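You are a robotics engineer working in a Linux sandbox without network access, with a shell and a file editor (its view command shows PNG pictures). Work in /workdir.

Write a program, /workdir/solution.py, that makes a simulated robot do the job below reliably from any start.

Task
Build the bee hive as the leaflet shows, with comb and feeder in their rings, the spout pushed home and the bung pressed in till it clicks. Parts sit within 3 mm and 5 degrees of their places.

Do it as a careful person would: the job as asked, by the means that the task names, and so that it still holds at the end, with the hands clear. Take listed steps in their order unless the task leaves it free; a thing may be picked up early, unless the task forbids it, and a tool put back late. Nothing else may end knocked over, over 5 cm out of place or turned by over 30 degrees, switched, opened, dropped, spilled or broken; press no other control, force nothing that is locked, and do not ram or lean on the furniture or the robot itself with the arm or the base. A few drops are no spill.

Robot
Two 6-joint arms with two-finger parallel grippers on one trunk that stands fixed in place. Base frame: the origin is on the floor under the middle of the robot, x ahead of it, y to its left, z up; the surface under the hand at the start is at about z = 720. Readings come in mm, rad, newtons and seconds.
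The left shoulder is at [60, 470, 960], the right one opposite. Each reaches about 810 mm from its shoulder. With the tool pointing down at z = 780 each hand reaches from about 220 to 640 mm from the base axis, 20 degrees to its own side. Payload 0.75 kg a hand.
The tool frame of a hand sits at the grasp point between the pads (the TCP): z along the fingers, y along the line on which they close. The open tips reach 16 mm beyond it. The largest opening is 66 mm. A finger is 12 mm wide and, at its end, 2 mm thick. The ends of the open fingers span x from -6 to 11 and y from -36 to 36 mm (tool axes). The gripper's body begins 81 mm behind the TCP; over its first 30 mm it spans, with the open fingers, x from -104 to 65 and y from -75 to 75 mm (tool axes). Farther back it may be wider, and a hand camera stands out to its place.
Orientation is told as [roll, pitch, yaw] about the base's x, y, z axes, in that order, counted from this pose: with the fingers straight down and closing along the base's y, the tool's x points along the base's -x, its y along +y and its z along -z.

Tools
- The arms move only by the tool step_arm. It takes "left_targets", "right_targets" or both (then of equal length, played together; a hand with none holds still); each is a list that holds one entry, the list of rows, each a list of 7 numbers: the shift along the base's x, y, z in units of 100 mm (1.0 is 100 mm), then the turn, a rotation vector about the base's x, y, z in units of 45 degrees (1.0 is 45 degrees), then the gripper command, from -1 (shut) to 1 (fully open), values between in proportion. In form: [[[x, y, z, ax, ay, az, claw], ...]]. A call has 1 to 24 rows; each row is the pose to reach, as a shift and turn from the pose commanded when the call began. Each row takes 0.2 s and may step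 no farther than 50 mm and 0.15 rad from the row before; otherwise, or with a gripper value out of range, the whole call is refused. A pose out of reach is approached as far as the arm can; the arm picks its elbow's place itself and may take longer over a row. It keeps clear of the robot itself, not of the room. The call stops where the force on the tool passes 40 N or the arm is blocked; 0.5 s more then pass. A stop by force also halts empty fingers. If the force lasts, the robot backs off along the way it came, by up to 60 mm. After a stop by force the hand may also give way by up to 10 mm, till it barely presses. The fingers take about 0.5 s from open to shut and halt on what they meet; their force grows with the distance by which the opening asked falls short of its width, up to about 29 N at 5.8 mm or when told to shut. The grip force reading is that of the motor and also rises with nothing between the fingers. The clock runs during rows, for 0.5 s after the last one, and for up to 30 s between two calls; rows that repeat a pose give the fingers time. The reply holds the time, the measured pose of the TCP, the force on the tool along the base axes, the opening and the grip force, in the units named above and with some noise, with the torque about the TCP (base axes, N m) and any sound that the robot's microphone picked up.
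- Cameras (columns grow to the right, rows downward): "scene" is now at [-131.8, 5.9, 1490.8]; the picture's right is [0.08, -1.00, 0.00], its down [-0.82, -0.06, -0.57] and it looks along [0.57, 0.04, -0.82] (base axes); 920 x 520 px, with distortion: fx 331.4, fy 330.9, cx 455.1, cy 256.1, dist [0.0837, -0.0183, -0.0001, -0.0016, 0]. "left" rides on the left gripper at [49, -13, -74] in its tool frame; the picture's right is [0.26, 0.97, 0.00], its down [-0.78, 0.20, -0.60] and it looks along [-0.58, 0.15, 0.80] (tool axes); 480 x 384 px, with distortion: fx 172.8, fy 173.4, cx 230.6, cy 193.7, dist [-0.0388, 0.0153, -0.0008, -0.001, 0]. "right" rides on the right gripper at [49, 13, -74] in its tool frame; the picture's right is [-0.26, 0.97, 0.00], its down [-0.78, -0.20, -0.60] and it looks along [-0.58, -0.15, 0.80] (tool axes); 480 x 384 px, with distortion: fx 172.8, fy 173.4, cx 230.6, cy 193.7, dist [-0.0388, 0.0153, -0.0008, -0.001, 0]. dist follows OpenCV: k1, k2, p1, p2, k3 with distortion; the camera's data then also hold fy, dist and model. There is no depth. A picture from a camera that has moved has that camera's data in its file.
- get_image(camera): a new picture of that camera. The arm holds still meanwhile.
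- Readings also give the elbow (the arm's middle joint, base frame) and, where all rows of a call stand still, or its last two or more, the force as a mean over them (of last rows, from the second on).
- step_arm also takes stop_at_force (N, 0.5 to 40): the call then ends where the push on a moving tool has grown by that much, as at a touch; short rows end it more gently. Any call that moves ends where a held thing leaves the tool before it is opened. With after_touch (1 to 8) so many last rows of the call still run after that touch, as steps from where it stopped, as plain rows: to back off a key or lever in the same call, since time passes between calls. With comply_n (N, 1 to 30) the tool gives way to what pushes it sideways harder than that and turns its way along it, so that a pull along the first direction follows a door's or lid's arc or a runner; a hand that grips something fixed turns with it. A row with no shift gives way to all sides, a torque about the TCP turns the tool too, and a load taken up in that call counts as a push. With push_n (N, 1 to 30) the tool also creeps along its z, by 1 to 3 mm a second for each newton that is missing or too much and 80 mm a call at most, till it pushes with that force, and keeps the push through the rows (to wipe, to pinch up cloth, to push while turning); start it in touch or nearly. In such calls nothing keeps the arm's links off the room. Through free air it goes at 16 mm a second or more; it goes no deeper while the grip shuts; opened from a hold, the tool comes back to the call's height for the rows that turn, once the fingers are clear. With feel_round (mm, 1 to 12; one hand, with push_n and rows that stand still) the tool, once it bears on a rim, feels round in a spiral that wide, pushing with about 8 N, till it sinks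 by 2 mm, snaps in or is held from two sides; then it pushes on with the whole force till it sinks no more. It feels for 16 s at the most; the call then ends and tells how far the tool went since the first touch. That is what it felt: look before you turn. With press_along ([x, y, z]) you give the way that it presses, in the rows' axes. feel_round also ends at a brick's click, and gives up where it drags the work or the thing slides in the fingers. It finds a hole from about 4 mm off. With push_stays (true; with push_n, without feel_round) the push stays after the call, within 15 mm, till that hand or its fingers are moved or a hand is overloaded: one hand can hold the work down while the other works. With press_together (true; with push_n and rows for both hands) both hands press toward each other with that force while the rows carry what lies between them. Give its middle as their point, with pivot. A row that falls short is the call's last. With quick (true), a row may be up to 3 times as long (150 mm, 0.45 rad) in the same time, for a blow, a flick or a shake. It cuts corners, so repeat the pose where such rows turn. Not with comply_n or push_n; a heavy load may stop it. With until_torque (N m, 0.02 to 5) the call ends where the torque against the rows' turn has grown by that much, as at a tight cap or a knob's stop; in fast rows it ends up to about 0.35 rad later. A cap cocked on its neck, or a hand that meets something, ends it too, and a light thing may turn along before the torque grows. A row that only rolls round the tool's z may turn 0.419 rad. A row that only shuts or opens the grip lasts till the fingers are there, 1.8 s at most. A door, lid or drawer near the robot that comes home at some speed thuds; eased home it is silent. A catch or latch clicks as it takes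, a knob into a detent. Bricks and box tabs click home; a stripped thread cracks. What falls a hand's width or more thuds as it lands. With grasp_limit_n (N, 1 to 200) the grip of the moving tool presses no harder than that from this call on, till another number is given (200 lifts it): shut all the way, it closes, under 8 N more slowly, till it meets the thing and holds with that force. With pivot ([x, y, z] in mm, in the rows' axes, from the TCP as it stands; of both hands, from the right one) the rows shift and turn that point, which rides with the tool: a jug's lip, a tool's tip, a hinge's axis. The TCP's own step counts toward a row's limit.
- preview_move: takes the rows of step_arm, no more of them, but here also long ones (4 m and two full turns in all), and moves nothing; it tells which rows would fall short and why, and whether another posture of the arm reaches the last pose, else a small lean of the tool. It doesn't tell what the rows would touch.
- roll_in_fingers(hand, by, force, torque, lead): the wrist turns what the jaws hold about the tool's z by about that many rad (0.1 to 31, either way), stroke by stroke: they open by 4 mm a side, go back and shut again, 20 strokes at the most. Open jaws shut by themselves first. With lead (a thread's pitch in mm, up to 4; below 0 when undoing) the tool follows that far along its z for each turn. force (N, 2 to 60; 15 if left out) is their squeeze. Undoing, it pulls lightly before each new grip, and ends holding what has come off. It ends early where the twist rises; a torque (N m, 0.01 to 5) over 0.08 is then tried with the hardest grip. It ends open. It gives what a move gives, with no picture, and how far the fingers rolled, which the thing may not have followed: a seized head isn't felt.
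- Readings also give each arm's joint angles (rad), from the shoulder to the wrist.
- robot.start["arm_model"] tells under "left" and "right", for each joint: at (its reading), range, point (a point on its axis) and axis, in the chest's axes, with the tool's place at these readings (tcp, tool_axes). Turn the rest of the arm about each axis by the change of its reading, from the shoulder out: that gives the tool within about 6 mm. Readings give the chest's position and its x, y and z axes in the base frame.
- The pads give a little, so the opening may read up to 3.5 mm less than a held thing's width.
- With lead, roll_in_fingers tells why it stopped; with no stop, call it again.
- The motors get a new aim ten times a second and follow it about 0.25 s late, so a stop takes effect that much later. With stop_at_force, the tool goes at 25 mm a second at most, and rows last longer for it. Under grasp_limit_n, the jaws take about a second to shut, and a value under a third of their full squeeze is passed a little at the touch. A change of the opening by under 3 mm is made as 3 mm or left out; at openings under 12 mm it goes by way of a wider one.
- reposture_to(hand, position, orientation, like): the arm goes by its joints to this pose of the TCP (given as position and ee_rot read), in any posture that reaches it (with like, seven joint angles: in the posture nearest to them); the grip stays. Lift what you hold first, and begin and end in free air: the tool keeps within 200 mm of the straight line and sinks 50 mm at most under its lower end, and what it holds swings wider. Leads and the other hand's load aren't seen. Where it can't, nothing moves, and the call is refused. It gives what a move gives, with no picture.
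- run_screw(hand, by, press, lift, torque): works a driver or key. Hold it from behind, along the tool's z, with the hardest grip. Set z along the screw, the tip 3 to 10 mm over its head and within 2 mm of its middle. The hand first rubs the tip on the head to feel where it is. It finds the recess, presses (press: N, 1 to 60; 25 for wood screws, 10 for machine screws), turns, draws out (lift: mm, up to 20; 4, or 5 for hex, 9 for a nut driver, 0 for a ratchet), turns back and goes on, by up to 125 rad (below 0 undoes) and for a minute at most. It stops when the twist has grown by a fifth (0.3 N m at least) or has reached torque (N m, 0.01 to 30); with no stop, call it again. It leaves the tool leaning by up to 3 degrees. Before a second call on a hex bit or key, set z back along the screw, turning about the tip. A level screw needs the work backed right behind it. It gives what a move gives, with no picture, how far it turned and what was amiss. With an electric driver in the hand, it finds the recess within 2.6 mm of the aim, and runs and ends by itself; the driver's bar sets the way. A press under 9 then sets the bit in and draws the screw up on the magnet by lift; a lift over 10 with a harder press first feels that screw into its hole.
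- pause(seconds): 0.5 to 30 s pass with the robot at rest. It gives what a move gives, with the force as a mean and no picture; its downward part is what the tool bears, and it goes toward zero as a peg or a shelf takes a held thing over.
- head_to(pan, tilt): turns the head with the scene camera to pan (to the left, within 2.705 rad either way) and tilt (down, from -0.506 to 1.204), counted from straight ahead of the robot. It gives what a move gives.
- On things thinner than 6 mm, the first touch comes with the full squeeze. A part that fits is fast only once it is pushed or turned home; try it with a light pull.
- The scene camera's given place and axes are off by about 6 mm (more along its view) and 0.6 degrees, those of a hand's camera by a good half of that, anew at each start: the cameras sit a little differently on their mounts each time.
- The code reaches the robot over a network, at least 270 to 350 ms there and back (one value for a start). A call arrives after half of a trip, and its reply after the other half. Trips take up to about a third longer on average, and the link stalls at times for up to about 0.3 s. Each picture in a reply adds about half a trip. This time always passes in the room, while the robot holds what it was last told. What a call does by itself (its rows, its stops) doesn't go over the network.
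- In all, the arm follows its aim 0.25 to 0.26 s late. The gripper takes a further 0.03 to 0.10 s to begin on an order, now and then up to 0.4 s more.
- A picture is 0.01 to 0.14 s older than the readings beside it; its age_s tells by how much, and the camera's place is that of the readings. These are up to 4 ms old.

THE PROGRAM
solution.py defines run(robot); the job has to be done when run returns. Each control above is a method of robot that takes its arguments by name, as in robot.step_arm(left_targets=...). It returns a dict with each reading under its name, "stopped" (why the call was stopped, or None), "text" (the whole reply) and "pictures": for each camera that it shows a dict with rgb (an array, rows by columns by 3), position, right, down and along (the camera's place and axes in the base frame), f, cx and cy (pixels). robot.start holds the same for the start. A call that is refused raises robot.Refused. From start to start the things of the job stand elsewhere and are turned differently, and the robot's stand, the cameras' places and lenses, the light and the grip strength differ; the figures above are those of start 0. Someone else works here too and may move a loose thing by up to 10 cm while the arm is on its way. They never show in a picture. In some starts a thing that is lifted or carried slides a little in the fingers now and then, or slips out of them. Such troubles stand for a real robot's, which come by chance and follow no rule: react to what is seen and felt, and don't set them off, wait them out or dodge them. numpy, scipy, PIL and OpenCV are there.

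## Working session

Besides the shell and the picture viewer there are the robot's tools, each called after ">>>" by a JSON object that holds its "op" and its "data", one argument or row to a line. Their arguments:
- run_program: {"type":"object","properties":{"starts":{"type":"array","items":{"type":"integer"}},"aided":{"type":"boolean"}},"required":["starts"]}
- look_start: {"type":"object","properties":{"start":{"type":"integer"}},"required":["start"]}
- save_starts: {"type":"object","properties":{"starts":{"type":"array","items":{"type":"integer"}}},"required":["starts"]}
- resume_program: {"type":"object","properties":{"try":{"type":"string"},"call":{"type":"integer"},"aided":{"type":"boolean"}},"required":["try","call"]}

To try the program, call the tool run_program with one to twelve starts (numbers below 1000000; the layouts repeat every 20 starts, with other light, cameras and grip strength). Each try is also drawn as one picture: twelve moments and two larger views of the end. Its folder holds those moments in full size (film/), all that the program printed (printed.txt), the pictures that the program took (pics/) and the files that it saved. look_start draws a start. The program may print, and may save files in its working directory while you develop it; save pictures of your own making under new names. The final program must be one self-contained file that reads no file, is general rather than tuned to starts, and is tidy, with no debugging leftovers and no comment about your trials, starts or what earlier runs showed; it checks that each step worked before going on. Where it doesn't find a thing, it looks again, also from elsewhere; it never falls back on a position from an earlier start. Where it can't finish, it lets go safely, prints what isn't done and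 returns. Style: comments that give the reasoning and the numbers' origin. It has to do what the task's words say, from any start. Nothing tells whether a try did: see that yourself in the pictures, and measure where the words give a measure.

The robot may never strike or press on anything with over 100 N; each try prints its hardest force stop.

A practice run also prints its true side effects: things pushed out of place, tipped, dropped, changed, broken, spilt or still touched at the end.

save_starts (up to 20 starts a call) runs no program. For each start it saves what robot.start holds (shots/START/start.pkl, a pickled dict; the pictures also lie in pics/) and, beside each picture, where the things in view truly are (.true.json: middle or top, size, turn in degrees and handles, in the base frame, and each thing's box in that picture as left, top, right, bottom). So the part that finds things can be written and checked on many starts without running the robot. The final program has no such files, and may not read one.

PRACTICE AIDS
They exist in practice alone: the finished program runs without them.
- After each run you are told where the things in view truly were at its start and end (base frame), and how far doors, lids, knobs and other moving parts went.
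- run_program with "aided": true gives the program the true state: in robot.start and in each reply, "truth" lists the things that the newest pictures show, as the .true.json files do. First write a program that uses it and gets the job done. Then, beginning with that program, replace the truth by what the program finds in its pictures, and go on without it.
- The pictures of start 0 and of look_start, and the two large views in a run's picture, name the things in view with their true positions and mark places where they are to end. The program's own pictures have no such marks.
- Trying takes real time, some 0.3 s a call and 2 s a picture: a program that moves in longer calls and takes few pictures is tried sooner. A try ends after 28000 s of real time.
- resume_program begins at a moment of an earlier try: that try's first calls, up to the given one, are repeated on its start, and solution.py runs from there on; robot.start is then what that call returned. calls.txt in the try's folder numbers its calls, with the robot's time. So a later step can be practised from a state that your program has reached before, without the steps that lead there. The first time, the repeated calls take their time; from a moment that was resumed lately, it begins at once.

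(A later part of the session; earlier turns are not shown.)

```bash
cd /workdir; wc -l src/*.py; cat src/a_geom.py src/b_shapes.py
```

```text
   166 src/a_geom.py
   245 src/b_shapes.py
   190 src/c_vision.py
    91 src/d_arm.py
   327 src/e_world.py
   346 src/f_rig.py
   844 src/g_job.py
  2209 total
"""Builds the bee hive of the leaflet with two soft arms and three cameras.

The arms' readings are off by millimetres and degrees, while the pegs and holes
leave about a millimetre. So the program keeps one running estimate (a Kalman
filter) of the arms' errors, the cameras' mounts and every part's pose, and
feeds it by fitting the parts' known edges to the pictures. One hand carries a
part while the other hand's camera watches the joint from the side.

Lengths are in mm. A pose is a 4 x 4 matrix, a twist is (shift, rotation vector).
"""
import contextlib
import copy
import functools
import itertools

import cv2
import numpy as np
from numpy.lib.stride_tricks import sliding_window_view

DEG = np.pi / 180
X, Y, Z = np.eye(3)
TABLE_Z = 720.0
SIDES = ('left', 'right')


class Setback(Exception):
    """A step went wrong in a way that another attempt may mend."""


class NoWay(Setback):
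    """An arm has no clear way. It has not moved."""


# ---------------------------------------------------------------- geometry

def first(items):
    return items[0]


def norm(v):
    return np.sqrt(np.einsum('...i,...i', v, v, dtype=float))


def unit(v):
    return v / (norm(v)[..., None] + 1e-12)


def rot(vector):
    return cv2.Rodrigues(np.asarray(vector, float))[0]


def rotvec(R):
    return cv2.Rodrigues(np.ascontiguousarray(R))[0].ravel()


def pose(R=np.eye(3), p=0):
    T = np.eye(4)
    T[:3, :3], T[:3, 3] = R, p
    return T


def shift(x, y, z):
    return pose(p=(x, y, z))


def turn(axis, degrees):
    return pose(rot(axis * degrees * DEG))


def inv(T):
    return pose(T[:3, :3].T, -T[:3, :3].T @ T[:3, 3])


def apply(T, points):
    return points @ T[:3, :3].T + T[:3, 3]


def nudge(x):
    return pose(rot(x[3:]), x[:3])


def twist(T):
    return np.r_[T[:3, 3], rotvec(T[:3, :3])]


def adjoint(T):
    """Carries a twist from the frame T into the frame that T is given in."""
    A = np.zeros((6, 6))
    A[:3, :3] = A[3:, 3:] = T[:3, :3]
    A[:3, 3:] = np.cross(T[:3, 3], T[:3, :3].T).T
    return A


def between(A, B, share):
    return A @ nudge(twist(inv(A) @ B) * share)


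def aligning(a, b):
    """The least rotation that turns the direction a into b."""
    axis = np.cross(a, b)
    return rot(unit(axis) * np.arctan2(norm(axis), a @ b))


def heading(v):
    return np.arctan2(v[1], v[0]) / DEG


def wrap(degrees):
    return (degrees + 180) % 360 - 180


def spread(mm, degrees, frame=np.eye(4)):
    """Covariance of a twist from its standard deviations along and about a frame's axes."""
    root = adjoint(frame) * np.r_[np.ones(3) * mm, np.ones(3) * degrees * DEG]
    return root @ root.T


def box(x0, x1, y0, y1, z0, z1):
    return [(x0 + x1) / 2, (y0 + y1) / 2, (z0 + z1) / 2,
            abs(x1 - x0) / 2, abs(y1 - y0) / 2, abs(z1 - z0) / 2, 0]


def post(x, y, r, z0, z1):
    return [x, y, (z0 + z1) / 2, r, r, (z1 - z0) / 2, 1]


class Solids:
    """Boxes and cylinders, given as pairs of a pose and a list of box() or post()."""

    def __init__(self, groups):
        rows = np.array([row for _, group in groups for row in group], float)
        poses = np.array([T for T, group in groups for _ in group])
        self.axes, self.half, self.round = poses[:, :3, :3], rows[:, 3:6], rows[:, 6:] > 0
        self.centre = poses[:, :3, 3] + np.einsum('mij,mj->mi', self.axes, rows[:, :3])
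        self.size = norm(self.half)

    def distance(self, points, far=70.0):
        """Distance of each point from the nearest solid, below 0 inside, far at most."""
        middle = points.mean(0)
        near = norm(self.centre - middle) < self.size + norm(points - middle).max() + far
        local = np.abs((points - self.centre[near, None]) @ self.axes[near])
        radial = np.hypot(local[..., 0], local[..., 1])
        local[..., 0] = np.where(self.round[near], radial, local[..., 0])
        local[..., 1] *= ~self.round[near]
        out = local - self.half[near, None]
        return (norm(np.maximum(out, 0)) + np.minimum(out.max(2), 0)).min(0, initial=far)

    def hide(self, points, eye):
        """Which of the points are hidden from the eye."""
        middle = points.sum(0) / max(len(points), 1)
        way = eye - middle
        foot = middle + np.clip((self.centre - middle) @ way / (way @ way), 0, 1)[:, None] * way
        near = norm(self.centre - foot) < self.size + norm(points - middle).max(initial=0)
        start = (points - self.centre[near, None]) @ self.axes[near]
        ray = (eye - points) @ self.axes[near] + 1e-9
        half = self.half[near, None] - 0.4      # so that a solid doesn't hide its own edges
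        t1, t2 = (-half - start) / ray, (half - start) / ray
        (x, y, _), (u, v, _) = start.T, ray.T
        a, b = u * u + v * v, x * u + y * v
        root = np.sqrt(np.maximum(b * b - a * (x * x + y * y - half.T[0] ** 2), 0))
        root[:, ~self.round[near, 0]] = np.inf
        enter = functools.reduce(np.maximum, np.minimum(t1, t2).T, (-b - root) / a)
        leave = functools.reduce(np.minimum, np.maximum(t1, t2).T, (-b + root) / a)
        return ((leave > enter) & (leave > 0) & (leave < 1)).any(1)


# ---------------------------------------------------------------- the kit
# Sizes are those of the kit, measured from close-up pictures. A part's origin
# is the middle of its underside; x runs from peg to peg and -y is the front.

HALF, INNER = 62.5, 44.5            # a frame's outer and inner half width
PEG_X, PEG_R, PEG_H = 53.5, 4.0, 11.0
FLOOR_H, LID_H, BOARD_H = 26.0, 16.0, 8.0
HOLE_Z = 22.4                       # the entrance, over the blue frame's underside
SPOUT_SHANK, SPOUT_LENGTH = 16.0, 44.0
BUNG_SHANK, BUNG_H = 12.0, 28.0
IN_CHOCKS = shift(22, 0, 11) @ turn(Y, -90)     # the spout's pose over its footprint


def line(a, b, facing=(0, 0, 0), step=5.0):
    """Rows of (point, tangent, the side from which alone the edge shows)."""
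    a, b = np.array(a, float), np.array(b, float)
    n = max(2, round(norm(b - a) / step))
    share = np.linspace(0, 1, n + 2)[1:-1, None]
    return np.c_[a + share * (b - a), np.tile(np.r_[unit(b - a), facing], (n, 1))]


def circle(x, y, z, r, facing=(0, 0, 0)):
    a = np.linspace(0, 2 * np.pi, int(np.clip(3 * r, 10, 30)), endpoint=False)
    return np.c_[x + r * np.cos(a), y + r * np.sin(a), z + 0 * a,
                 -np.sin(a), np.cos(a), 0 * a, np.tile(facing, (len(a), 1))]


def ring_edges(inner, outer, z0, z1):
    """A low ring: its foot shows outside on the near side, inside on the far side."""
    rows = [circle(0, 0, z1, inner), circle(0, 0, z1, outer)]
    for r, sign in ((inner, -1), (outer, 1)):
        rows.append(circle(0, 0, z0, r))
        rows[-1][:, 6:] = sign * unit(rows[-1][:, :3] * (1, 1, 0)) - 0.3 * Z
    return rows


def moved(T, rows):
    """Moves rows of a point followed by directions."""
    turned = rows[:, 3:].reshape(len(rows), -1, 3) @ T[:3, :3].T
    return np.c_[apply(T, rows[:, :3]), turned.reshape(len(rows), -1)]


def box_edges(solid, step=7.0):
    centre, half = np.array(solid[:3]), np.array(solid[3:6])
    corners = [np.array(c) for c in itertools.product((-1, 1), repeat=3)]
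    return np.vstack([line(centre + a * half, centre + b * half, step=step)
                      for a, b in itertools.combinations(corners, 2) if (a != b).sum() == 1])


def grid(xs, ys, zs):
    return np.array(list(itertools.product(xs, ys, zs)), float)


def spots(points, facing):
    """Rows of (point, normal) at which a surface's colour is looked up."""
    return np.c_[points, np.broadcast_to(facing, points.shape)]


def ring_spots(r, z, facing=None):
    a = np.arange(12) * np.pi / 6
    out = np.c_[np.cos(a), np.sin(a), 0 * a]
    return spots(r * out + z * Z, out if facing is None else facing)


class Shape:
    """What a part fills and what it looks like.

    cones are (x, y, r0, z0, r1, z1): their outlines depend on the viewpoint.
    colours are pairs of a colour's name and spots() of that colour.
    yaws are the turns that a search has to try, twins the further turns after
    which the part looks nearly the same, rests its poses over its footprint (the
    usual one first), levels the heights at which other parts can lie on it, and
    blur the mm by which its edges may differ from these.
    """

    def __init__(self, solids, edges, colours, cones=(), yaws=(0,), twins=(),
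                 rests=(np.eye(4),), levels=(), blur=0.25):
        self.solids, self.edges, self.cones = solids, np.vstack(edges), cones
        self.yaws, self.twins, self.rests, self.levels, self.blur = yaws, twins, rests, levels, blur
        self.spots = np.vstack([points for _, points in colours])
        self.spot_colours = np.concatenate(
            [[list(COLOURS).index(name)] * len(points) for name, points in colours])
        self.body = Solids([(np.eye(4), solids)])
        self.skin = np.vstack([self.edges[::2, :3], self.spots[:, :3]])
        low, high = self.edges[:, :3].min(0), self.edges[:, :3].max(0)
        self.centre, self.half = (low + high) / 2, (high - low) / 2
        self.radius = self.half.max()
        self.round = all(solid[6] for solid in solids)

    def outline(self, eye):
        """Rows of (point, tangent) of the edges that show from the eye."""
        edges = self.edges
        rows = [edges[((eye - edges[:, :3]) * edges[:, 6:]).sum(1) >= 0, :6]]
        for x, y, r0, z0, r1, z1 in self.cones:
            slope = (r1 - r0) / (z1 - z0)
            cos = (r0 + slope * (eye[2] - z0)) / (np.hypot(eye[0] - x, eye[1] - y) + 1e-9)
            if abs(cos) < 1:
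                rise = np.linspace(0, z1 - z0, round((z1 - z0) / 3) + 2)[1:-1, None]
                for a in np.arctan2(eye[1] - y, eye[0] - x) + np.arccos(cos) * np.array([-1, 1]):
                    out = np.array([np.cos(a), np.sin(a), 0])
                    along = Z + slope * out
                    rows.append(np.c_[(x, y, z0) + r0 * out + rise * along,
                                      np.tile(unit(along), (len(rise), 1))])
        rows = np.vstack(rows)
        return rows[~self.body.hide(rows[:, :3], eye)]


def pegs(z):
    """Solids, edges and cones of the two pegs, whose tops are chamfered."""
    xs, neck = (-PEG_X, PEG_X), z + PEG_H - 1.4
    return ([post(x, 0, PEG_R, z, neck) for x in xs] + [post(x, 0, 2.6, neck, z + PEG_H) for x in xs],
            [circle(x, 0, height, PEG_R) for x in xs for height in (z, neck)],
            [(x, 0, PEG_R, z, PEG_R, neck) for x in xs])


def frame_shape(paint, h, inside=()):
    solids, edges, cones = pegs(h)
    solids += [box(s * INNER, s * HALF, -HALF, HALF, 0, h) for s in (-1, 1)]
    solids += [box(-HALF, HALF, s * INNER, s * HALF, 0, h) for s in (-1, 1)]
    edges += list(inside)
    colours = []
    # The paint stops 1.5 mm short of the wood's edges and stands 0.3 mm proud.
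    # Where a painted face shows, the paint's rim is the clearer edge, except at
    # a corner that stands against the background.
    x, y, z0, z1 = HALF - 1.2, -HALF - 0.3, 1.4, h - 1.7
    for angle in (0, 90, 180, 270):
        side = [line((-x, y, z1), (x, y, z1), -Y),
                line((-HALF, -HALF, h), (HALF, -HALF, h), Y),
                line((-INNER, -INNER, h), (INNER, -INNER, h))]
        for s in (-1, 1):
            side += [line((s * x, y, z0), (s * x, y, z1), s * X),
                     line((s * HALF, -HALF, 0), (s * HALF, -HALF, h), -s * X),
                     line((s * 9, y, z0), (s * x, y, z0), -Y)]
        if paint == 'blue' and angle == 0:
            # The entrance lies in a bare patch, 21 wide and 32.4 high.
            side += [line((s * 10.6, y, z0), (s * 10.6, y, 32.4), -Y, 4) for s in (-1, 1)]
            side += [line((-10.6, y, 32.4), (10.6, y, 32.4), -Y, 4),
                     moved(shift(0, -HALF, HOLE_Z) @ turn(X, 90), circle(0, 0, 0, 7.4, Z))]
        T = turn(Z, angle)
        edges.append(moved(T, np.vstack(side)))
        face = grid((-50, -35, -20, 20, 35, 50), [y], (0.3 * h, 0.7 * h))
        colours += [(paint, moved(T, spots(face, -Y))),
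                    ('wood', moved(T, spots(grid((-30, 30), [-PEG_X], [h]), Z)))]
    if paint == 'blue':
        return Shape(solids, edges, colours, cones, range(0, 90, 9), (90, 180, 270), levels=[h + 5])
    solids.append(box(-INNER, INNER, -INNER, INNER, 0, 5))
    return Shape(solids, edges, colours, cones, range(0, 90, 9), (90,), levels=[5, h + 5])


def floor_shape():
    """The origin is under the ring; the landing board adds 30 mm in front."""
    solids, edges, cones = pegs(FLOOR_H)
    plate = box(-HALF, HALF, -HALF - 30, HALF, 14, FLOOR_H)
    solids += [plate, box(-HALF + 6, HALF - 6, -HALF - 25, HALF - 5, 0, 14)]
    edges += [box_edges(plate, 5)] + ring_edges(27, 31, FLOOR_H, FLOOR_H + 5)
    top = grid((-52, -38, 38, 52), (-65, -40, -15, 20, 50), [FLOOR_H])
    return Shape(solids, edges, [('wood', spots(top, Z))], cones, range(0, 180, 9), (180,),
                 levels=[FLOOR_H + 2])


def lid_shape():
    solids = [box(-HALF, HALF, -HALF, HALF, 0, LID_H)]
    solids += [box(-HALF, HALF, s * 41, s * 57.5, LID_H, 31.5) for s in (-1, 1)]
    edges = [box_edges(solid) for solid in solids]
    edges += [circle(0, 0, LID_H, 9.45)] + [circle(x, 0, LID_H, 4.5) for x in (-PEG_X, PEG_X)]
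    xs = (-50, -30, 30, 50)
    colours = [('red', spots(grid(xs + (-10, 10), (-49, 49), [31.5]), Z)),
               ('pink', spots(grid(xs, (-18, 18), [LID_H]), Z))]
    return Shape(solids, edges, colours, yaws=range(0, 180, 9), levels=[LID_H])


def round_shape(colour, tiers, extra=(), **more):
    """A turned part from its tiers (r0, z0, r1, z1)."""
    edges = [circle(0, 0, z, r) for r0, z0, r1, z1 in tiers for r, z in ((r0, z0), (r1, z1))]
    sides = [ring_spots(max(r0, r1), z0 + (z1 - z0) * s)
             for r0, z0, r1, z1 in tiers for s in (0.3, 0.7)]
    top = ring_spots(0.6 * tiers[-1][2], tiers[-1][3], Z)
    return Shape([post(0, 0, (r0 + r1) / 2, z0, z1) for r0, z0, r1, z1 in tiers],
                 edges + list(extra), [(colour, np.vstack(sides + [top]))],
                 [(0, 0, *tier) for tier in tiers], **more)


def board_shape():
    """A parts board. Its rim, along +y, is on the far side from the robot."""
    solids = [box(-150, 150, -155, 155, 0, BOARD_H), box(-150, 150, 147, 155, 0, 30)]
    top = grid((-138, -70, 0, 70, 138), (-143, -70, 0, 60, 115), [BOARD_H])
    return Shape(solids, [box_edges(solid, 16) for solid in solids],
                 [('grey', spots(top, Z))], yaws=range(-105, -74, 5))


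def fingertips_shape():
    """The open fingers' outlines in the tool's frame, as the hands' cameras see them."""
    edges, dark = [], []
    for s in (-1, 1):
        a, b = np.array([8.65, s * 33.1, 16.05]), np.array([-1.5, s * 32.9, 15.7])
        edges += [line(a, b, step=1.3), line(a, a + (7.65, s * 14.45, -36), step=3),
                  line(b, b + (-6.25, s * 1.5, -20), step=2.5)]
        dark += [(3.5 + x * (3 + 0.2 * k), s * 33, 14 - k) for x in (-1, 1) for k in (0, 6, 12)]
    return Shape([box(0, 1, 0, 1, -200, -199)], edges, [('black', spots(np.array(dark), -Z))])


# A tint is (log green/red, log blue/red, log brightness). Each picture is shifted
# till the table has this one, which takes out the light and the camera's cast.
TABLE_TINT = np.array([-0.44, -0.99, 4.61])
# Mean and scatter of each material's hue (degrees), saturation and brightness.
COLOURS = {
    'grey': ((-114.5, 0.5, 4.75), (5, 0.1, 0.35)),
    'wood': ((-111, 0.78, 5.1), (2.5, 0.1, 0.2)),
    'blue': ((68, 0.7, 4.05), (14, 0.25, 0.4)),
    'green': ((-28, 0.43, 3.8), (24, 0.13, 0.35)),
    'yellow': ((-103.8, 1.77, 4.1), (2, 0.25, 0.3)),
    'red': ((-128.8, 1.87, 4.53), (2.5, 0.3, 0.3)),
    'pink': ((-119.3, 1.21, 4.78), (1.5, 0.13, 0.2)),
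    'wax': ((-109.7, 1.18, 4.5), (1.5, 0.2, 0.4)),
    'orange': ((-111, 2.1, 3.9), (2.5, 0.35, 0.4)),
    'cork': ((-113.2, 0.92, 4.65), (1.8, 0.14, 0.45)),
    'straw': ((-106.7, 0.85, 4.7), (1.8, 0.14, 0.45)),
    'black': ((0, 0.2, 3.3), (1000, 0.25, 0.6)),
}

HONEY_FRAME = frame_shape('yellow', 40, ring_edges(16.5, 20, 5, 9) + [
    line((-INNER, y, 5), (INNER, y, 5)) for y in (-34.5, 34.5)])
SHAPES = {
    'lid': lid_shape(),
    'blue frame': frame_shape('blue', 60),
    'green frame': frame_shape('green', 45, [circle(0, 0, 5, 30)]),
    'first yellow frame': HONEY_FRAME,
    'second yellow frame': HONEY_FRAME,
    'floor': floor_shape(),
    'first board': board_shape(),
    'second board': board_shape(),
    # The comb is four rounded discs, and its ring hides the lowest 5 mm.
    'comb': round_shape('wax', [(25, 5, 25, 6), (24, 10, 24, 14), (22, 18, 22, 22), (18, 26, 18, 30)], blur=0.7),
    'feeder': round_shape('orange', [(15, 0, 17, 27.7)], [circle(0, 0, 27.7, 14.9)]),
    # The spout's z runs from its nose to its mouth, and it rests on its side.
    'spout': round_shape('straw', [(6.85, 0, 6.85, SPOUT_SHANK),
                                   (11, SPOUT_SHANK, 11, SPOUT_LENGTH)],
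                         [circle(0, 0, SPOUT_LENGTH, 5.7)], yaws=range(0, 360, 20),
                         rests=[IN_CHOCKS]),
    'bung': round_shape('cork', [(9, 0, 9, BUNG_SHANK), (13.8, BUNG_SHANK, 13.8, BUNG_H)]),
}
FINGERTIPS = fingertips_shape()
BOARDS = ('first board', 'second board')
```

```bash
cd /workdir; cat src/c_vision.py src/e_world.py
```

```text
# ---------------------------------------------------------------- pictures

DIRECTIONS = 12     # edge directions are told apart in steps of 15 degrees
BORDER = 60         # px of empty margin round the evidence maps


class Picture:
    """A camera's picture and the evidence of edges and colours in it."""

    def __init__(self, camera, data):
        self.camera = camera
        self.rgb = np.asarray(data['rgb'], np.float32)
        self.size = np.array(self.rgb.shape[1::-1])
        self.K = np.array([[data['f'], 0, data['cx']], [0, data['fy'], data['cy']], [0, 0, 1]])
        self.dist = np.array(data['dist'], float)
        u, _, v = np.linalg.svd(np.array([data['right'], data['down'], data['along']]).T)
        self.told = pose(u @ v, data['position'])
        self.maps = None

    def pixels(self, points):
        """Projects points of the camera's frame; those behind it land far outside."""
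        xy = points[..., :2] / np.maximum(points[..., 2:], 1e-3)
        x, y = xy[..., 0], xy[..., 1]
        r2 = np.minimum(x * x + y * y, 3)
        k1, k2, p1, p2 = self.dist[:4]
        gain = 1 + k1 * r2 + k2 * r2 * r2
        bent = np.stack([x * gain + 2 * p1 * x * y + p2 * (r2 + 2 * x * x),
                         y * gain + 2 * p2 * x * y + p1 * (r2 + 2 * y * y)], -1)
        return bent * self.K.diagonal()[:2] + self.K[:2, 2]

    def ray(self, uv):
        xy = cv2.undistortPoints(np.reshape(uv, (1, 1, 2)).astype(float), self.K, self.dist)
        return unit(np.r_[xy.ravel(), 1])

    def within(self, uv):
        return ((uv > 3) & (uv < self.size - 4)).all(-1)

    def sample(self, uv):
        uv = uv.astype(np.float32)
        return cv2.remap(self.rgb, uv[..., 0], uv[..., 1], cv2.INTER_CUBIC,
                         borderMode=cv2.BORDER_REPLICATE)

    def shades(self):
        """Hue, saturation and brightness of each pixel, balanced on the table."""
        log = np.log(cv2.GaussianBlur(self.rgb, (0, 0), 0.6) + 10)
        tints = np.dstack([log[..., 1] - log[..., 0], log[..., 2] - log[..., 0], log.mean(2)])
        table = grid(range(300, 720, 10), range(-600, 600, 10), [TABLE_Z])
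        uv = self.pixels(apply(inv(self.told), table))
        u, v = uv[self.within(uv)].astype(int).T
        offsets, cast = tints[v, u] - TABLE_TINT, np.zeros(3)
        for _ in range(8):      # mean shift to the commonest tint near the table's
            weight = np.exp(-0.5 * (((offsets - cast) / (0.07, 0.15, 0.3)) ** 2).sum(1))
            cast = weight @ offsets / (weight.sum() + 5)
        a, b, brightness = np.moveaxis(tints - np.float32(cast), 2, 0)
        return np.degrees(np.arctan2(b, a)), np.hypot(a, b), brightness

    def prepare(self):
        """One map of 0 to 1 for each edge direction, then one for each colour."""
        log = cv2.GaussianBlur(np.log(self.rgb + 12), (0, 0), 0.9)
        gx, gy = cv2.Sobel(log, -1, 1, 0) / 8, cv2.Sobel(log, -1, 0, 1) / 8
        xx, xy, yy = (gx * gx).sum(2), (gx * gy).sum(2), (gy * gy).sum(2)
        maps = []
        for a in np.arange(DIRECTIONS) * np.pi / DIRECTIONS:
            c, s = float(np.cos(a)), float(np.sin(a))
            across = np.maximum(xx * c * c + 2 * xy * c * s + yy * s * s, 0)
            edge = np.maximum(np.sqrt(across) - 1.5 * np.sqrt(np.abs(xx + yy - across)), 0)
            maps.append(cv2.GaussianBlur(edge / (edge + 0.05), (0, 0), 0.9))
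        shades = self.shades()
        for mean, scatter in COLOURS.values():
            off = sum(((shade - m) / s) ** 2 for shade, m, s in zip(shades, mean, scatter))
            maps.append(1 / (1 + (off / 6) ** 2))
        self.maps = np.pad(np.array(maps), ((0, 0), (BORDER, BORDER), (BORDER, BORDER)))

    def edge_offsets(self, uv, normal, reach):
        """How far along each normal the likeliest edge lies, and its weight."""
        steps = np.arange(-reach - 1, reach + 1.01, 0.5)
        across = uv[:, None] + steps[:, None] * normal[:, None]
        along = (normal[:, ::-1] * (1, -1))[:, None]
        profile = sum(self.sample(across + k * along) for k in (-1, 0, 1)) / 3
        slope, steps = norm(profile[:, 2:] - profile[:, :-2]), steps[2:-2]
        before, middle, after = slope[:, :-2], slope[:, 1:-1], slope[:, 2:]
        peaks = (middle >= before) & (middle > after) & (middle > 3)    # 3: the grain
        merit = peaks * np.sqrt(middle) * np.exp(-(steps / reach) ** 2)
        best = np.arange(len(uv)), merit.argmax(1)
        a, b, c = before[best], middle[best], after[best]
        offset = steps[best[1]] + 0.25 * (a - c) / np.minimum(a - 2 * b + c, -1e-6)
        return np.where(peaks[best], offset, 0), peaks[best] * b / (b + 8)


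class Sight:
    """One shape in one picture. Poses are the part's, in the camera's frame."""

    def __init__(self, picture, shape, blockers):
        self.picture, self.shape, self.blockers = picture, shape, blockers

    def shows(self, T, points):
        seen = apply(T, points)
        return self.picture.within(self.picture.pixels(seen)) & ~self.blockers.hide(seen, 0 * Z)

    def edges(self, T):
        """The edges in view, and their share of those that the part turns to us."""
        rows = self.shape.outline(inv(T)[:3, 3])
        shown = self.shows(T, rows[:, :3])
        return rows[shown], shown.mean() if len(rows) else 0

    def project(self, T, rows):
        uv = self.picture.pixels(apply(T, rows[:, :3]))
        along = unit(self.picture.pixels(apply(T, rows[:, :3] + 0.2 * rows[:, 3:])) - uv)
        return uv, along[:, ::-1] * (-1, 1)

    def evidence(self, T, reach):
        """Mean edge and colour evidence for all shifts of up to reach px."""
        shape, picture = self.shape, self.picture
        windows = sliding_window_view(picture.maps, (2 * reach + 1,) * 2, (1, 2))

        def total(channel, uv, weight):
            u, v = (np.round(uv).astype(int) + BORDER - reach).T
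            return np.tensordot(np.float32(weight), windows[channel, v, u], 1)

        rows, share = self.edges(T)
        uv, normal = self.project(T, rows)
        direction = np.round(np.arctan2(normal[:, 1], normal[:, 0]) / np.pi * DIRECTIONS)
        # A few edges would match anything, so over half hidden counts against a pose.
        edge = total(direction.astype(int) % DIRECTIONS, uv,
                     np.full(len(uv), min(1, 2 * share) / max(len(uv), 1)))
        eye, points = inv(T)[:3, 3], shape.spots[:, :3]
        facing = (unit(eye - points) * shape.spots[:, 3:]).sum(1) - 0.15
        shown = (facing > 0) & self.shows(T, points) & ~shape.body.hide(points, eye)
        # Each colour that should show has to be there, hence the geometric mean.
        colours = []
        for index in np.unique(shape.spot_colours):
            these = shown & (shape.spot_colours == index)
            if facing[these].sum() > 1:
                colours.append(total(DIRECTIONS + index, picture.pixels(apply(T, points[these])),
                                     facing[these] / facing[these].sum()))
        return edge, np.prod(colours, 0) ** (1 / len(colours)) if colours else 0 * edge

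    def match(self, T, reach):
        """The best shift of the pose across the picture, as (score, pose)."""
        edge, colour = self.evidence(T, reach)
        score = edge * (0.1 + colour)
        v, u = np.unravel_index(score.argmax(), score.shape)
        centre = apply(T, self.shape.centre)
        there = self.picture.ray(self.picture.pixels(centre) + (u - reach, v - reach))
        return score[v, u], pose(aligning(centre, there)) @ T

    def support(self, T):
        """Edges that are found speak for a pose, edges that are missing against it."""
        return (self.evidence(T, 1)[0].max() - 0.25) * len(self.edges(T)[0])

    def hunt(self, T, doubt, reach):
        """The likeliest few poses within the doubt: random tries, ever closer round the best."""
        root, rng = np.linalg.cholesky(doubt), np.random.default_rng(0)
        centre, best = self.shape.centre, [T]
        for scale, reach in ((1, reach), (0.8, min(reach, 10)), (0.5, 5), (0.3, 3))[:2 + 2 * (reach > 8)]:
            tries = list(best)
            for seed in itertools.islice(itertools.cycle(best), 28):
                U = seed @ nudge(scale * root @ rng.standard_normal(6))
                tries.append(pose(aligning(apply(U, centre), apply(seed, centre))) @ U)
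            best = [U for _, U in sorted((self.match(U, reach) for U in tries), key=first)[-4:]]
        return best

    def fit(self, T, doubt, reaches=(4, 3, 2, 1.5, 1.5)):
        """Fits the edges, starting at T; doubt is the covariance that ties the fit to T.

        Gives the pose, the information that the edges alone hold about a twist
        of it (matrix and vector), and the share of the edges that were met.
        """
        start, tie = T, np.linalg.inv(doubt)
        for reach in reaches:
            rows, _ = self.edges(T)
            if len(rows) < 12:
                return T, np.zeros((6, 6)), np.zeros(6), 0
            points = rows[:, :3]
            uv, normal = self.project(T, rows)
            offset, strength = self.picture.edge_offsets(uv, normal, reach)
            slope = np.stack([((self.picture.pixels(apply(T, points + 0.1 * e)) - uv) * normal).sum(1)
                              for e in np.eye(3)], 1) / 0.1
            J = np.c_[slope, np.cross(points, slope)]
            J[:, 5] *= not self.shape.round
            back, x = twist(inv(T) @ start), np.zeros(6)
            for _ in range(4):
                # Neighbouring points err alike: all count as 30 points of 0.3 px.
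                met = strength / (1 + ((offset - J @ x) / (0.35 * reach)) ** 2) ** 2
                weighted = J.T * met * min(1, 30 / len(rows)) / 0.3 ** 2
                x = np.linalg.solve(weighted @ J + tie, weighted @ offset + tie @ back)
            T = T @ nudge(x)
        return T, weighted @ J, weighted @ (offset - J @ x), met.mean()


# ---------------------------------------------------------------- the estimate

# The joints read wrong by an offset that stays, chiefly in the wrist (the 2 to 6
# degrees of the robot's data), and by a wobble that changes with posture and load.
OFFSET = np.array([0.6, 0.6, 0.6, 3.0, 3.0, 3.0]) * DEG
WOBBLE = np.array([0.03, 0.04, 0.04, 0.07, 0.07, 0.07]) * DEG
GOOD_SCORE = 0.3        # edges times colour; chance matches stay below 0.25
GOOD_FIT = 0.36         # share of edges met; chance fits on wood grain stay below 0.3


class World:
    """A Kalman filter over a tree of frames: tools, cameras and parts.

    Each frame but the tools has a parent (None is the base), a pose in it, and
    six states for a twist of that pose. A held part hangs on its tool, a built
    one on the floor, so a picture of any of them tells about all that it rides on.
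    """

    def __init__(self):
        blocks = [f'{side} {kind}' for side in SIDES for kind in ('offset', 'wobble', 'camera')]
        blocks += ['scene camera', *SHAPES]
        self.slot = {name: slice(6 * i, 6 * i + 6) for i, name in enumerate(blocks)}
        self.P = np.zeros((6 * len(blocks),) * 2)
        self.parent, self.local, self.errors = {}, {}, {}
        self.q, self.opening = {}, {}
        for side in SIDES:
            for kind, sigma in (('offset', OFFSET), ('wobble', WOBBLE)):
                self.errors[f'{side} {kind}'] = np.zeros(6)
                self.loosen(f'{side} {kind}', np.diag(sigma ** 2))

    def parts(self):
        return [name for name in SHAPES if name in self.local]

    def error(self, side):
        return self.errors[f'{side} offset'] + self.errors[f'{side} wobble']

    def joints(self, side):
        return self.q[side] + self.error(side)

    def read(self, side, q):
        """Takes new joint readings. The wobble is renewed over some 0.3 rad of travel."""
        keep = np.exp(-np.abs(q - self.q.get(side, q)).max() / 0.3)
        self.q[side], name = q, f'{side} wobble'
        self.errors[name] *= keep
        self.P[self.slot[name]] *= keep
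        self.P[:, self.slot[name]] *= keep
        self.loosen(name, (1 - keep ** 2) * np.diag(WOBBLE ** 2))

    def locate(self, name):
        """A frame's pose, and its twist about the base's origin by each state."""
        if name is None or name in SIDES:
            T, J = np.eye(4), np.zeros((6, len(self.P)))
            if name:
                T = forward(name, self.joints(name))
                for kind in ('offset', 'wobble'):
                    J[:, self.slot[f'{name} {kind}']] = jacobian(name, self.joints(name))
            return T, J
        T, J = self.locate(self.parent[name])
        T = T @ self.local[name]
        J[:, self.slot[name]] += adjoint(T)
        return T, J

    def pose(self, name):
        return self.locate(name)[0]

    def relative(self, a, b):
        """The pose of b in a, and the twist of b in its own frame by each state."""
        (A, JA), (B, JB) = self.locate(a), self.locate(b)
        return inv(A) @ B, adjoint(inv(B)) @ (JB - JA)

    def doubt(self, a, b):
        J = self.relative(a, b)[1]
        return J @ self.P @ J.T

    def loosen(self, name, covariance):
        self.P[self.slot[name], self.slot[name]] += covariance

    def put(self, name, parent, T, covariance):
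        """Forgets what was known of a frame and starts it anew."""
        self.parent[name], self.local[name] = parent, T
        self.P[self.slot[name]] = self.P[:, self.slot[name]] = 0
        self.loosen(name, covariance)

    def forget(self, name):
        self.local.pop(name, None)
        self.parent.pop(name, None)

    def attach(self, name, parent, covariance):
        """Hangs a part on another frame, where it is now."""
        A = np.eye(len(self.P))
        self.local[name], A[self.slot[name]] = self.relative(parent, name)
        self.parent[name], self.P = parent, A @ self.P @ A.T
        self.loosen(name, covariance)

    def pinch(self, name, side, G):
        """Hangs a part on a hand that has shut on it, aiming at the grasp G.

        The flat pads centre the part and square it up. How it lies in their plane stays open.
        """
        self.attach(name, side, spread((0.5, 3, 0.5), (3, 1, 3), G @ PAD))
        fixed = [1, 3, 5]

        def measure():
            T, J = self.relative(name, side)
            return twist(inv(T) @ G)[fixed], J[fixed]

        self.update(measure, spread(0.5, (1.2, 0, 0.7))[fixed][:, fixed])

    def slip(self, name, amount):
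        """Allows that a part has slid by so many mm: between the pads, or on what it lies on."""
        if self.parent[name] in SIDES:
            slide = spread((1, 0.15, 1), (0.5, 1.2, 0.2), inv(self.local[name]) @ PAD)
        else:
            slide = spread((1, 1, 0), (0, 0, 0.5), inv(self.rest(name)))
        self.loosen(name, amount ** 2 * slide)

    def update(self, measure, R, gate=np.inf):
        """Takes in measure() = (residual, its Jacobian), unless it is too unlikely."""
        total = np.zeros(len(self.P))
        for _ in range(3):
            residual, H = measure()
            innovation = residual + H @ total
            weight = np.linalg.inv(H @ self.P @ H.T + R)
            if not total.any() and innovation @ weight @ innovation > gate:
                return False
            K = self.P @ H.T @ weight
            step = K @ innovation - total
            total += step
            for name in self.errors:
                self.errors[name] += step[self.slot[name]]
            for name in self.local:
                self.local[name] = self.local[name] @ nudge(step[self.slot[name]])
        A = np.eye(len(self.P)) - K @ H
        self.P = A @ self.P @ A.T + K @ R @ K.T
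        return True

    def rest(self, name):
        """The way of resting that a part's pose is nearest to."""
        up = self.pose(name)[2, :3]
        return max(SHAPES[name].rests, key=lambda rest: rest[2, :3] @ up)

    def footprint(self, name):
        return self.pose(name) @ inv(self.rest(name))

    def area(self):
        """Corners of the table's top as far as the leaflet. The boards lie about its middle."""
        if not all(board in self.local for board in BOARDS):
            return np.array([270.0, -680]), np.array([720.0, 680])
        middle = np.mean([self.pose(board)[:2, 3] for board in BOARDS], 0)
        return middle - (205, 540), middle + (215, 540)

    def ground(self, name, T):
        """The height of the table or board under a part at T, None if it may hang over an edge."""
        if name in BOARDS:
            return TABLE_Z
        points = apply(T, np.vstack([SHAPES[name].centre, SHAPES[name].skin]))
        for board in set(BOARDS) & set(self.local):
            inside = (150, 155) - np.abs(apply(inv(self.pose(board)), points)[:, :2])
            if inside[0].min() > 10:
                return TABLE_Z + BOARD_H
            if inside.min(1).max() > -5:
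                return None
        return TABLE_Z

    def aloft(self, name):
        """Whether a part is on something higher than a board."""
        return self.footprint(name)[2, 3] > TABLE_Z + 2 * BOARD_H + 2

    def stand(self, name):
        """Takes in that a loose part stands level on the table or on a board, if it can be so."""
        if self.aloft(name):
            return
        height, sigma = self.ground(name, self.pose(name)), np.array([0.2, 0.15 * DEG, 0.15 * DEG])
        if height is None:
            height, sigma = TABLE_Z + BOARD_H / 2, np.array([3, 4 * DEG, 4 * DEG])

        def measure():
            F, J = self.footprint(name), self.locate(name)[1]
            rise = np.r_[Z, np.cross(F[:3, 3], Z)] @ J
            return np.r_[height - F[2, 3], np.cross(F[:3, 2], Z)[:2]], np.vstack([rise, J[3:5]])

        self.update(measure, np.diag(sigma ** 2), gate=30)

    def groups(self, leave_out=(), margin=0):
        """Groups for Solids of all parts and arms but the named ones."""
        groups = [(self.pose(name), SHAPES[name].solids)
                  for name in self.parts() if name not in leave_out]
        for side in SIDES:
            if side not in leave_out:
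                groups += arm_solids(side, self.joints(side), self.opening[side], margin)
        return groups

    def sight(self, picture, name):
        view = inv(self.pose(f'{picture.camera} camera'))
        # A board lies under the other parts, and a misplaced one would hide their feet.
        groups = self.groups((name, *BOARDS), margin=1.5)
        blockers = Solids([(view @ T, rows) for T, rows in groups])
        return Sight(picture, SHAPES.get(name, FINGERTIPS), blockers)

    def track(self, picture, name, untwin=False):
        """Fits a part near its expected pose and takes that in; tells whether it could.

        Given a hand's name it fits the open fingertips, which places that hand's camera.
        """
        camera, sight = f'{picture.camera} camera', self.sight(picture, name)
        shape = sight.shape
        T, doubt = self.relative(camera, name)[0], self.doubt(camera, name)
        centre = apply(T, shape.centre)
        about = adjoint(shift(*-shape.centre))
        sigma = np.sqrt((about @ doubt @ about.T).diagonal())
        reach = 3 * sigma[:3].max() * picture.K[0, 0] / norm(centre)
        starts = [T] + (sight.hunt(T, doubt + spread(0.1, 0.1), int(min(reach, 45))) if reach > 3 else [])

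        def merit(fit):
            x = twist(inv(T) @ fit[0])
            surprise = x @ np.linalg.solve(doubt + spread(0.5, 0.5), x)
            return fit[3] * min(1, 3 * sight.edges(fit[0])[1]) - 0.002 * surprise

        T, information, pull, met = max((sight.fit(U, 4 * doubt + spread(0.5, 0.5)) for U in starts), key=merit)
        rows, share = sight.edges(T)
        if len(rows) < 15 or (share < 0.2 and reach > 12):
            return False
        if met < GOOD_FIT + max(0, 4 / len(rows) - 0.06) and sight.match(T, 0)[0] < GOOD_SCORE:
            return False
        if untwin:
            T, information, pull = self.untwin(sight, name, T, information, pull)
        R = np.linalg.inv(information + np.linalg.inv(spread(200, 200)))
        pull = R @ pull

        def measure():
            expected, J = self.relative(camera, name)
            return twist(inv(expected) @ T) + pull, J

        # However many edges there are, blur and shading shift them all by a part of
        # a pixel. That much doubt stays across the view, and in proportion along it.
        bias = (0.15 if picture.camera in SIDES else 0.4) * norm(centre) / picture.K[0, 0]
        # The shape's own errors add to it, and in a partial view no errors cancel.
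        bias = np.hypot(bias, shape.blur) / min(1, 2 * share)
        depth = np.r_[T[:3, :3].T @ centre, 0 * Z] * bias / shape.radius
        R += np.outer(depth, depth) + spread(bias, (1 + shape.round) * bias / shape.radius / DEG,
                                             shift(*rows[:, :3].mean(0)))
        if name in SIDES:       # the fingertips' own outline is known no better than this
            R += spread(0.4, 0.3)
        return self.update(measure, R, gate=35)

    def follow(self, picture, names, slider, amounts):
        """Tracks parts that ride on the slider. While none fits, it allows for ever more of a slide."""
        P = self.P.copy()
        for amount in amounts:
            self.slip(slider, amount)
            if any([self.track(picture, name) for name in names]):
                return True
        self.P = P
        return False

    def untwin(self, sight, name, T, information, pull):
        """Turns a part round if its pegs or its entrance show better that way."""
        shape = SHAPES[name]
        twins = [shift(*shape.centre) @ turn(Z, angle) @ shift(*-shape.centre) for angle in shape.twins]
        support, twin = max(((sight.support(T @ twin), twin) for twin in twins),
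                            key=first, default=(-np.inf, None))
        if support < sight.support(T) + 2:
            return T, information, pull
        A = np.eye(len(self.P))
        A[self.slot[name], self.slot[name]] = adjoint(inv(twin))
        self.local[name], self.P = self.local[name] @ twin, A @ self.P @ A.T
        return sight.fit(T @ twin, spread(3, 3), (2, 1.5))[:3]

    def scan(self, picture, name, rest, height, circles, under=()):
        """Looks for a part resting so at this height, within the circles (middle, radius).

        Gives pairs of a score and a pose, the best first. Only the parts under it may overlap it.
        """
        shape, sight = SHAPES[name], self.sight(picture, name)
        camera = self.pose(f'{picture.camera} camera')
        view, middle = inv(camera), apply(rest, shape.centre)
        taken = [(inv(self.pose(other)), SHAPES[other]) for other in self.parts()
                 if other not in (name, *under) and (other in BOARDS) == (name in BOARDS)]
        low, high = self.area()
        lying = shape.round and abs(rest[2, 2]) < 0.5
        yaws = range(0, 360, 20) if lying else shape.yaws

        def placed(spot, yaw):
            return shift(*spot[:2], height) @ turn(Z, yaw) @ shift(*-middle[:2], 0) @ rest

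        def attempt(spot, yaw, reach):
            score, T = sight.match(view @ placed(spot, yaw), reach)
            ray = camera[:3, :3] @ apply(T, shape.centre)
            spot = camera[:3, 3] + ray * (height + middle[2] - camera[2, 3]) / ray[2]
            gaps = [norm(np.maximum(np.abs(apply(into, spot) - other.centre) - other.half, 0))
                    for into, other in taken]
            free = min(gaps, default=np.inf) > 0.5 * shape.radius
            return score * (free and (low < spot[:2]).all() and (spot[:2] < high).all()), spot, yaw

        # Within a tile of a ninth of the camera's height the perspective hardly
        # changes, so there the part's picture can simply be shifted about.
        tile = max(20, (camera[2, 3] - height) / 9)
        found = []
        for spot in grid(*map(np.arange, low, high + tile / 2, (tile, tile)), [height + middle[2]]):
            if any(norm(spot[:2] - point[:2]) > radius + tile for point, radius in circles):
                continue
            seen = apply(view, spot)
            if not picture.within(picture.pixels(seen)) or seen[2] < 0.5 * norm(seen):
                continue
            reach = int(min(0.65 * tile * picture.K[0, 0] / seen[2], 30))
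            if sight.evidence(view @ placed(spot, yaws[0]), reach)[1].max() > 0.25:
                found.append(max((attempt(spot, yaw, reach) for yaw in yaws), key=first))
        found.sort(key=first, reverse=True)
        steps = (-5, -2.5, 0, 2.5, 5) if len(yaws) > 1 else (0,)
        results = []
        for _, spot, yaw in found[:8]:
            _, spot, yaw = max((attempt(spot, yaw + step, 4) for step in steps), key=first)
            score, spot, yaw = max((attempt(spot, yaw + twin, 1) for twin in (0, *shape.twins)), key=first)
            results.append((score, placed(spot, yaw)))
        return sorted(results, key=first, reverse=True)

    def search(self, picture, name, circles=(), fallen=False):
        """Like scan(), on the table. A fallen part may rest in any way, and on other parts."""
        rests, places = SHAPES[name].rests, [(TABLE_Z + (name not in BOARDS) * BOARD_H / 2, circles)]
        hive = [part for part in self.parts() if part == 'floor' or self.parent[part] not in (None, *SIDES)]
        for other in set(self.parts()) - {name}:
            point = self.pose(other)[:3, 3]
            places += [(point[2] + level, [*circles, (point, 80)], hive if other in hive else [other])
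                       for level in SHAPES[other].levels]
        tries = itertools.product(rests, places) if fallen else [(rests[0], places[0])]
        return sorted((found for rest, place in tries for found in self.scan(picture, name, rest, *place)[:2]),
                      key=first, reverse=True)
```

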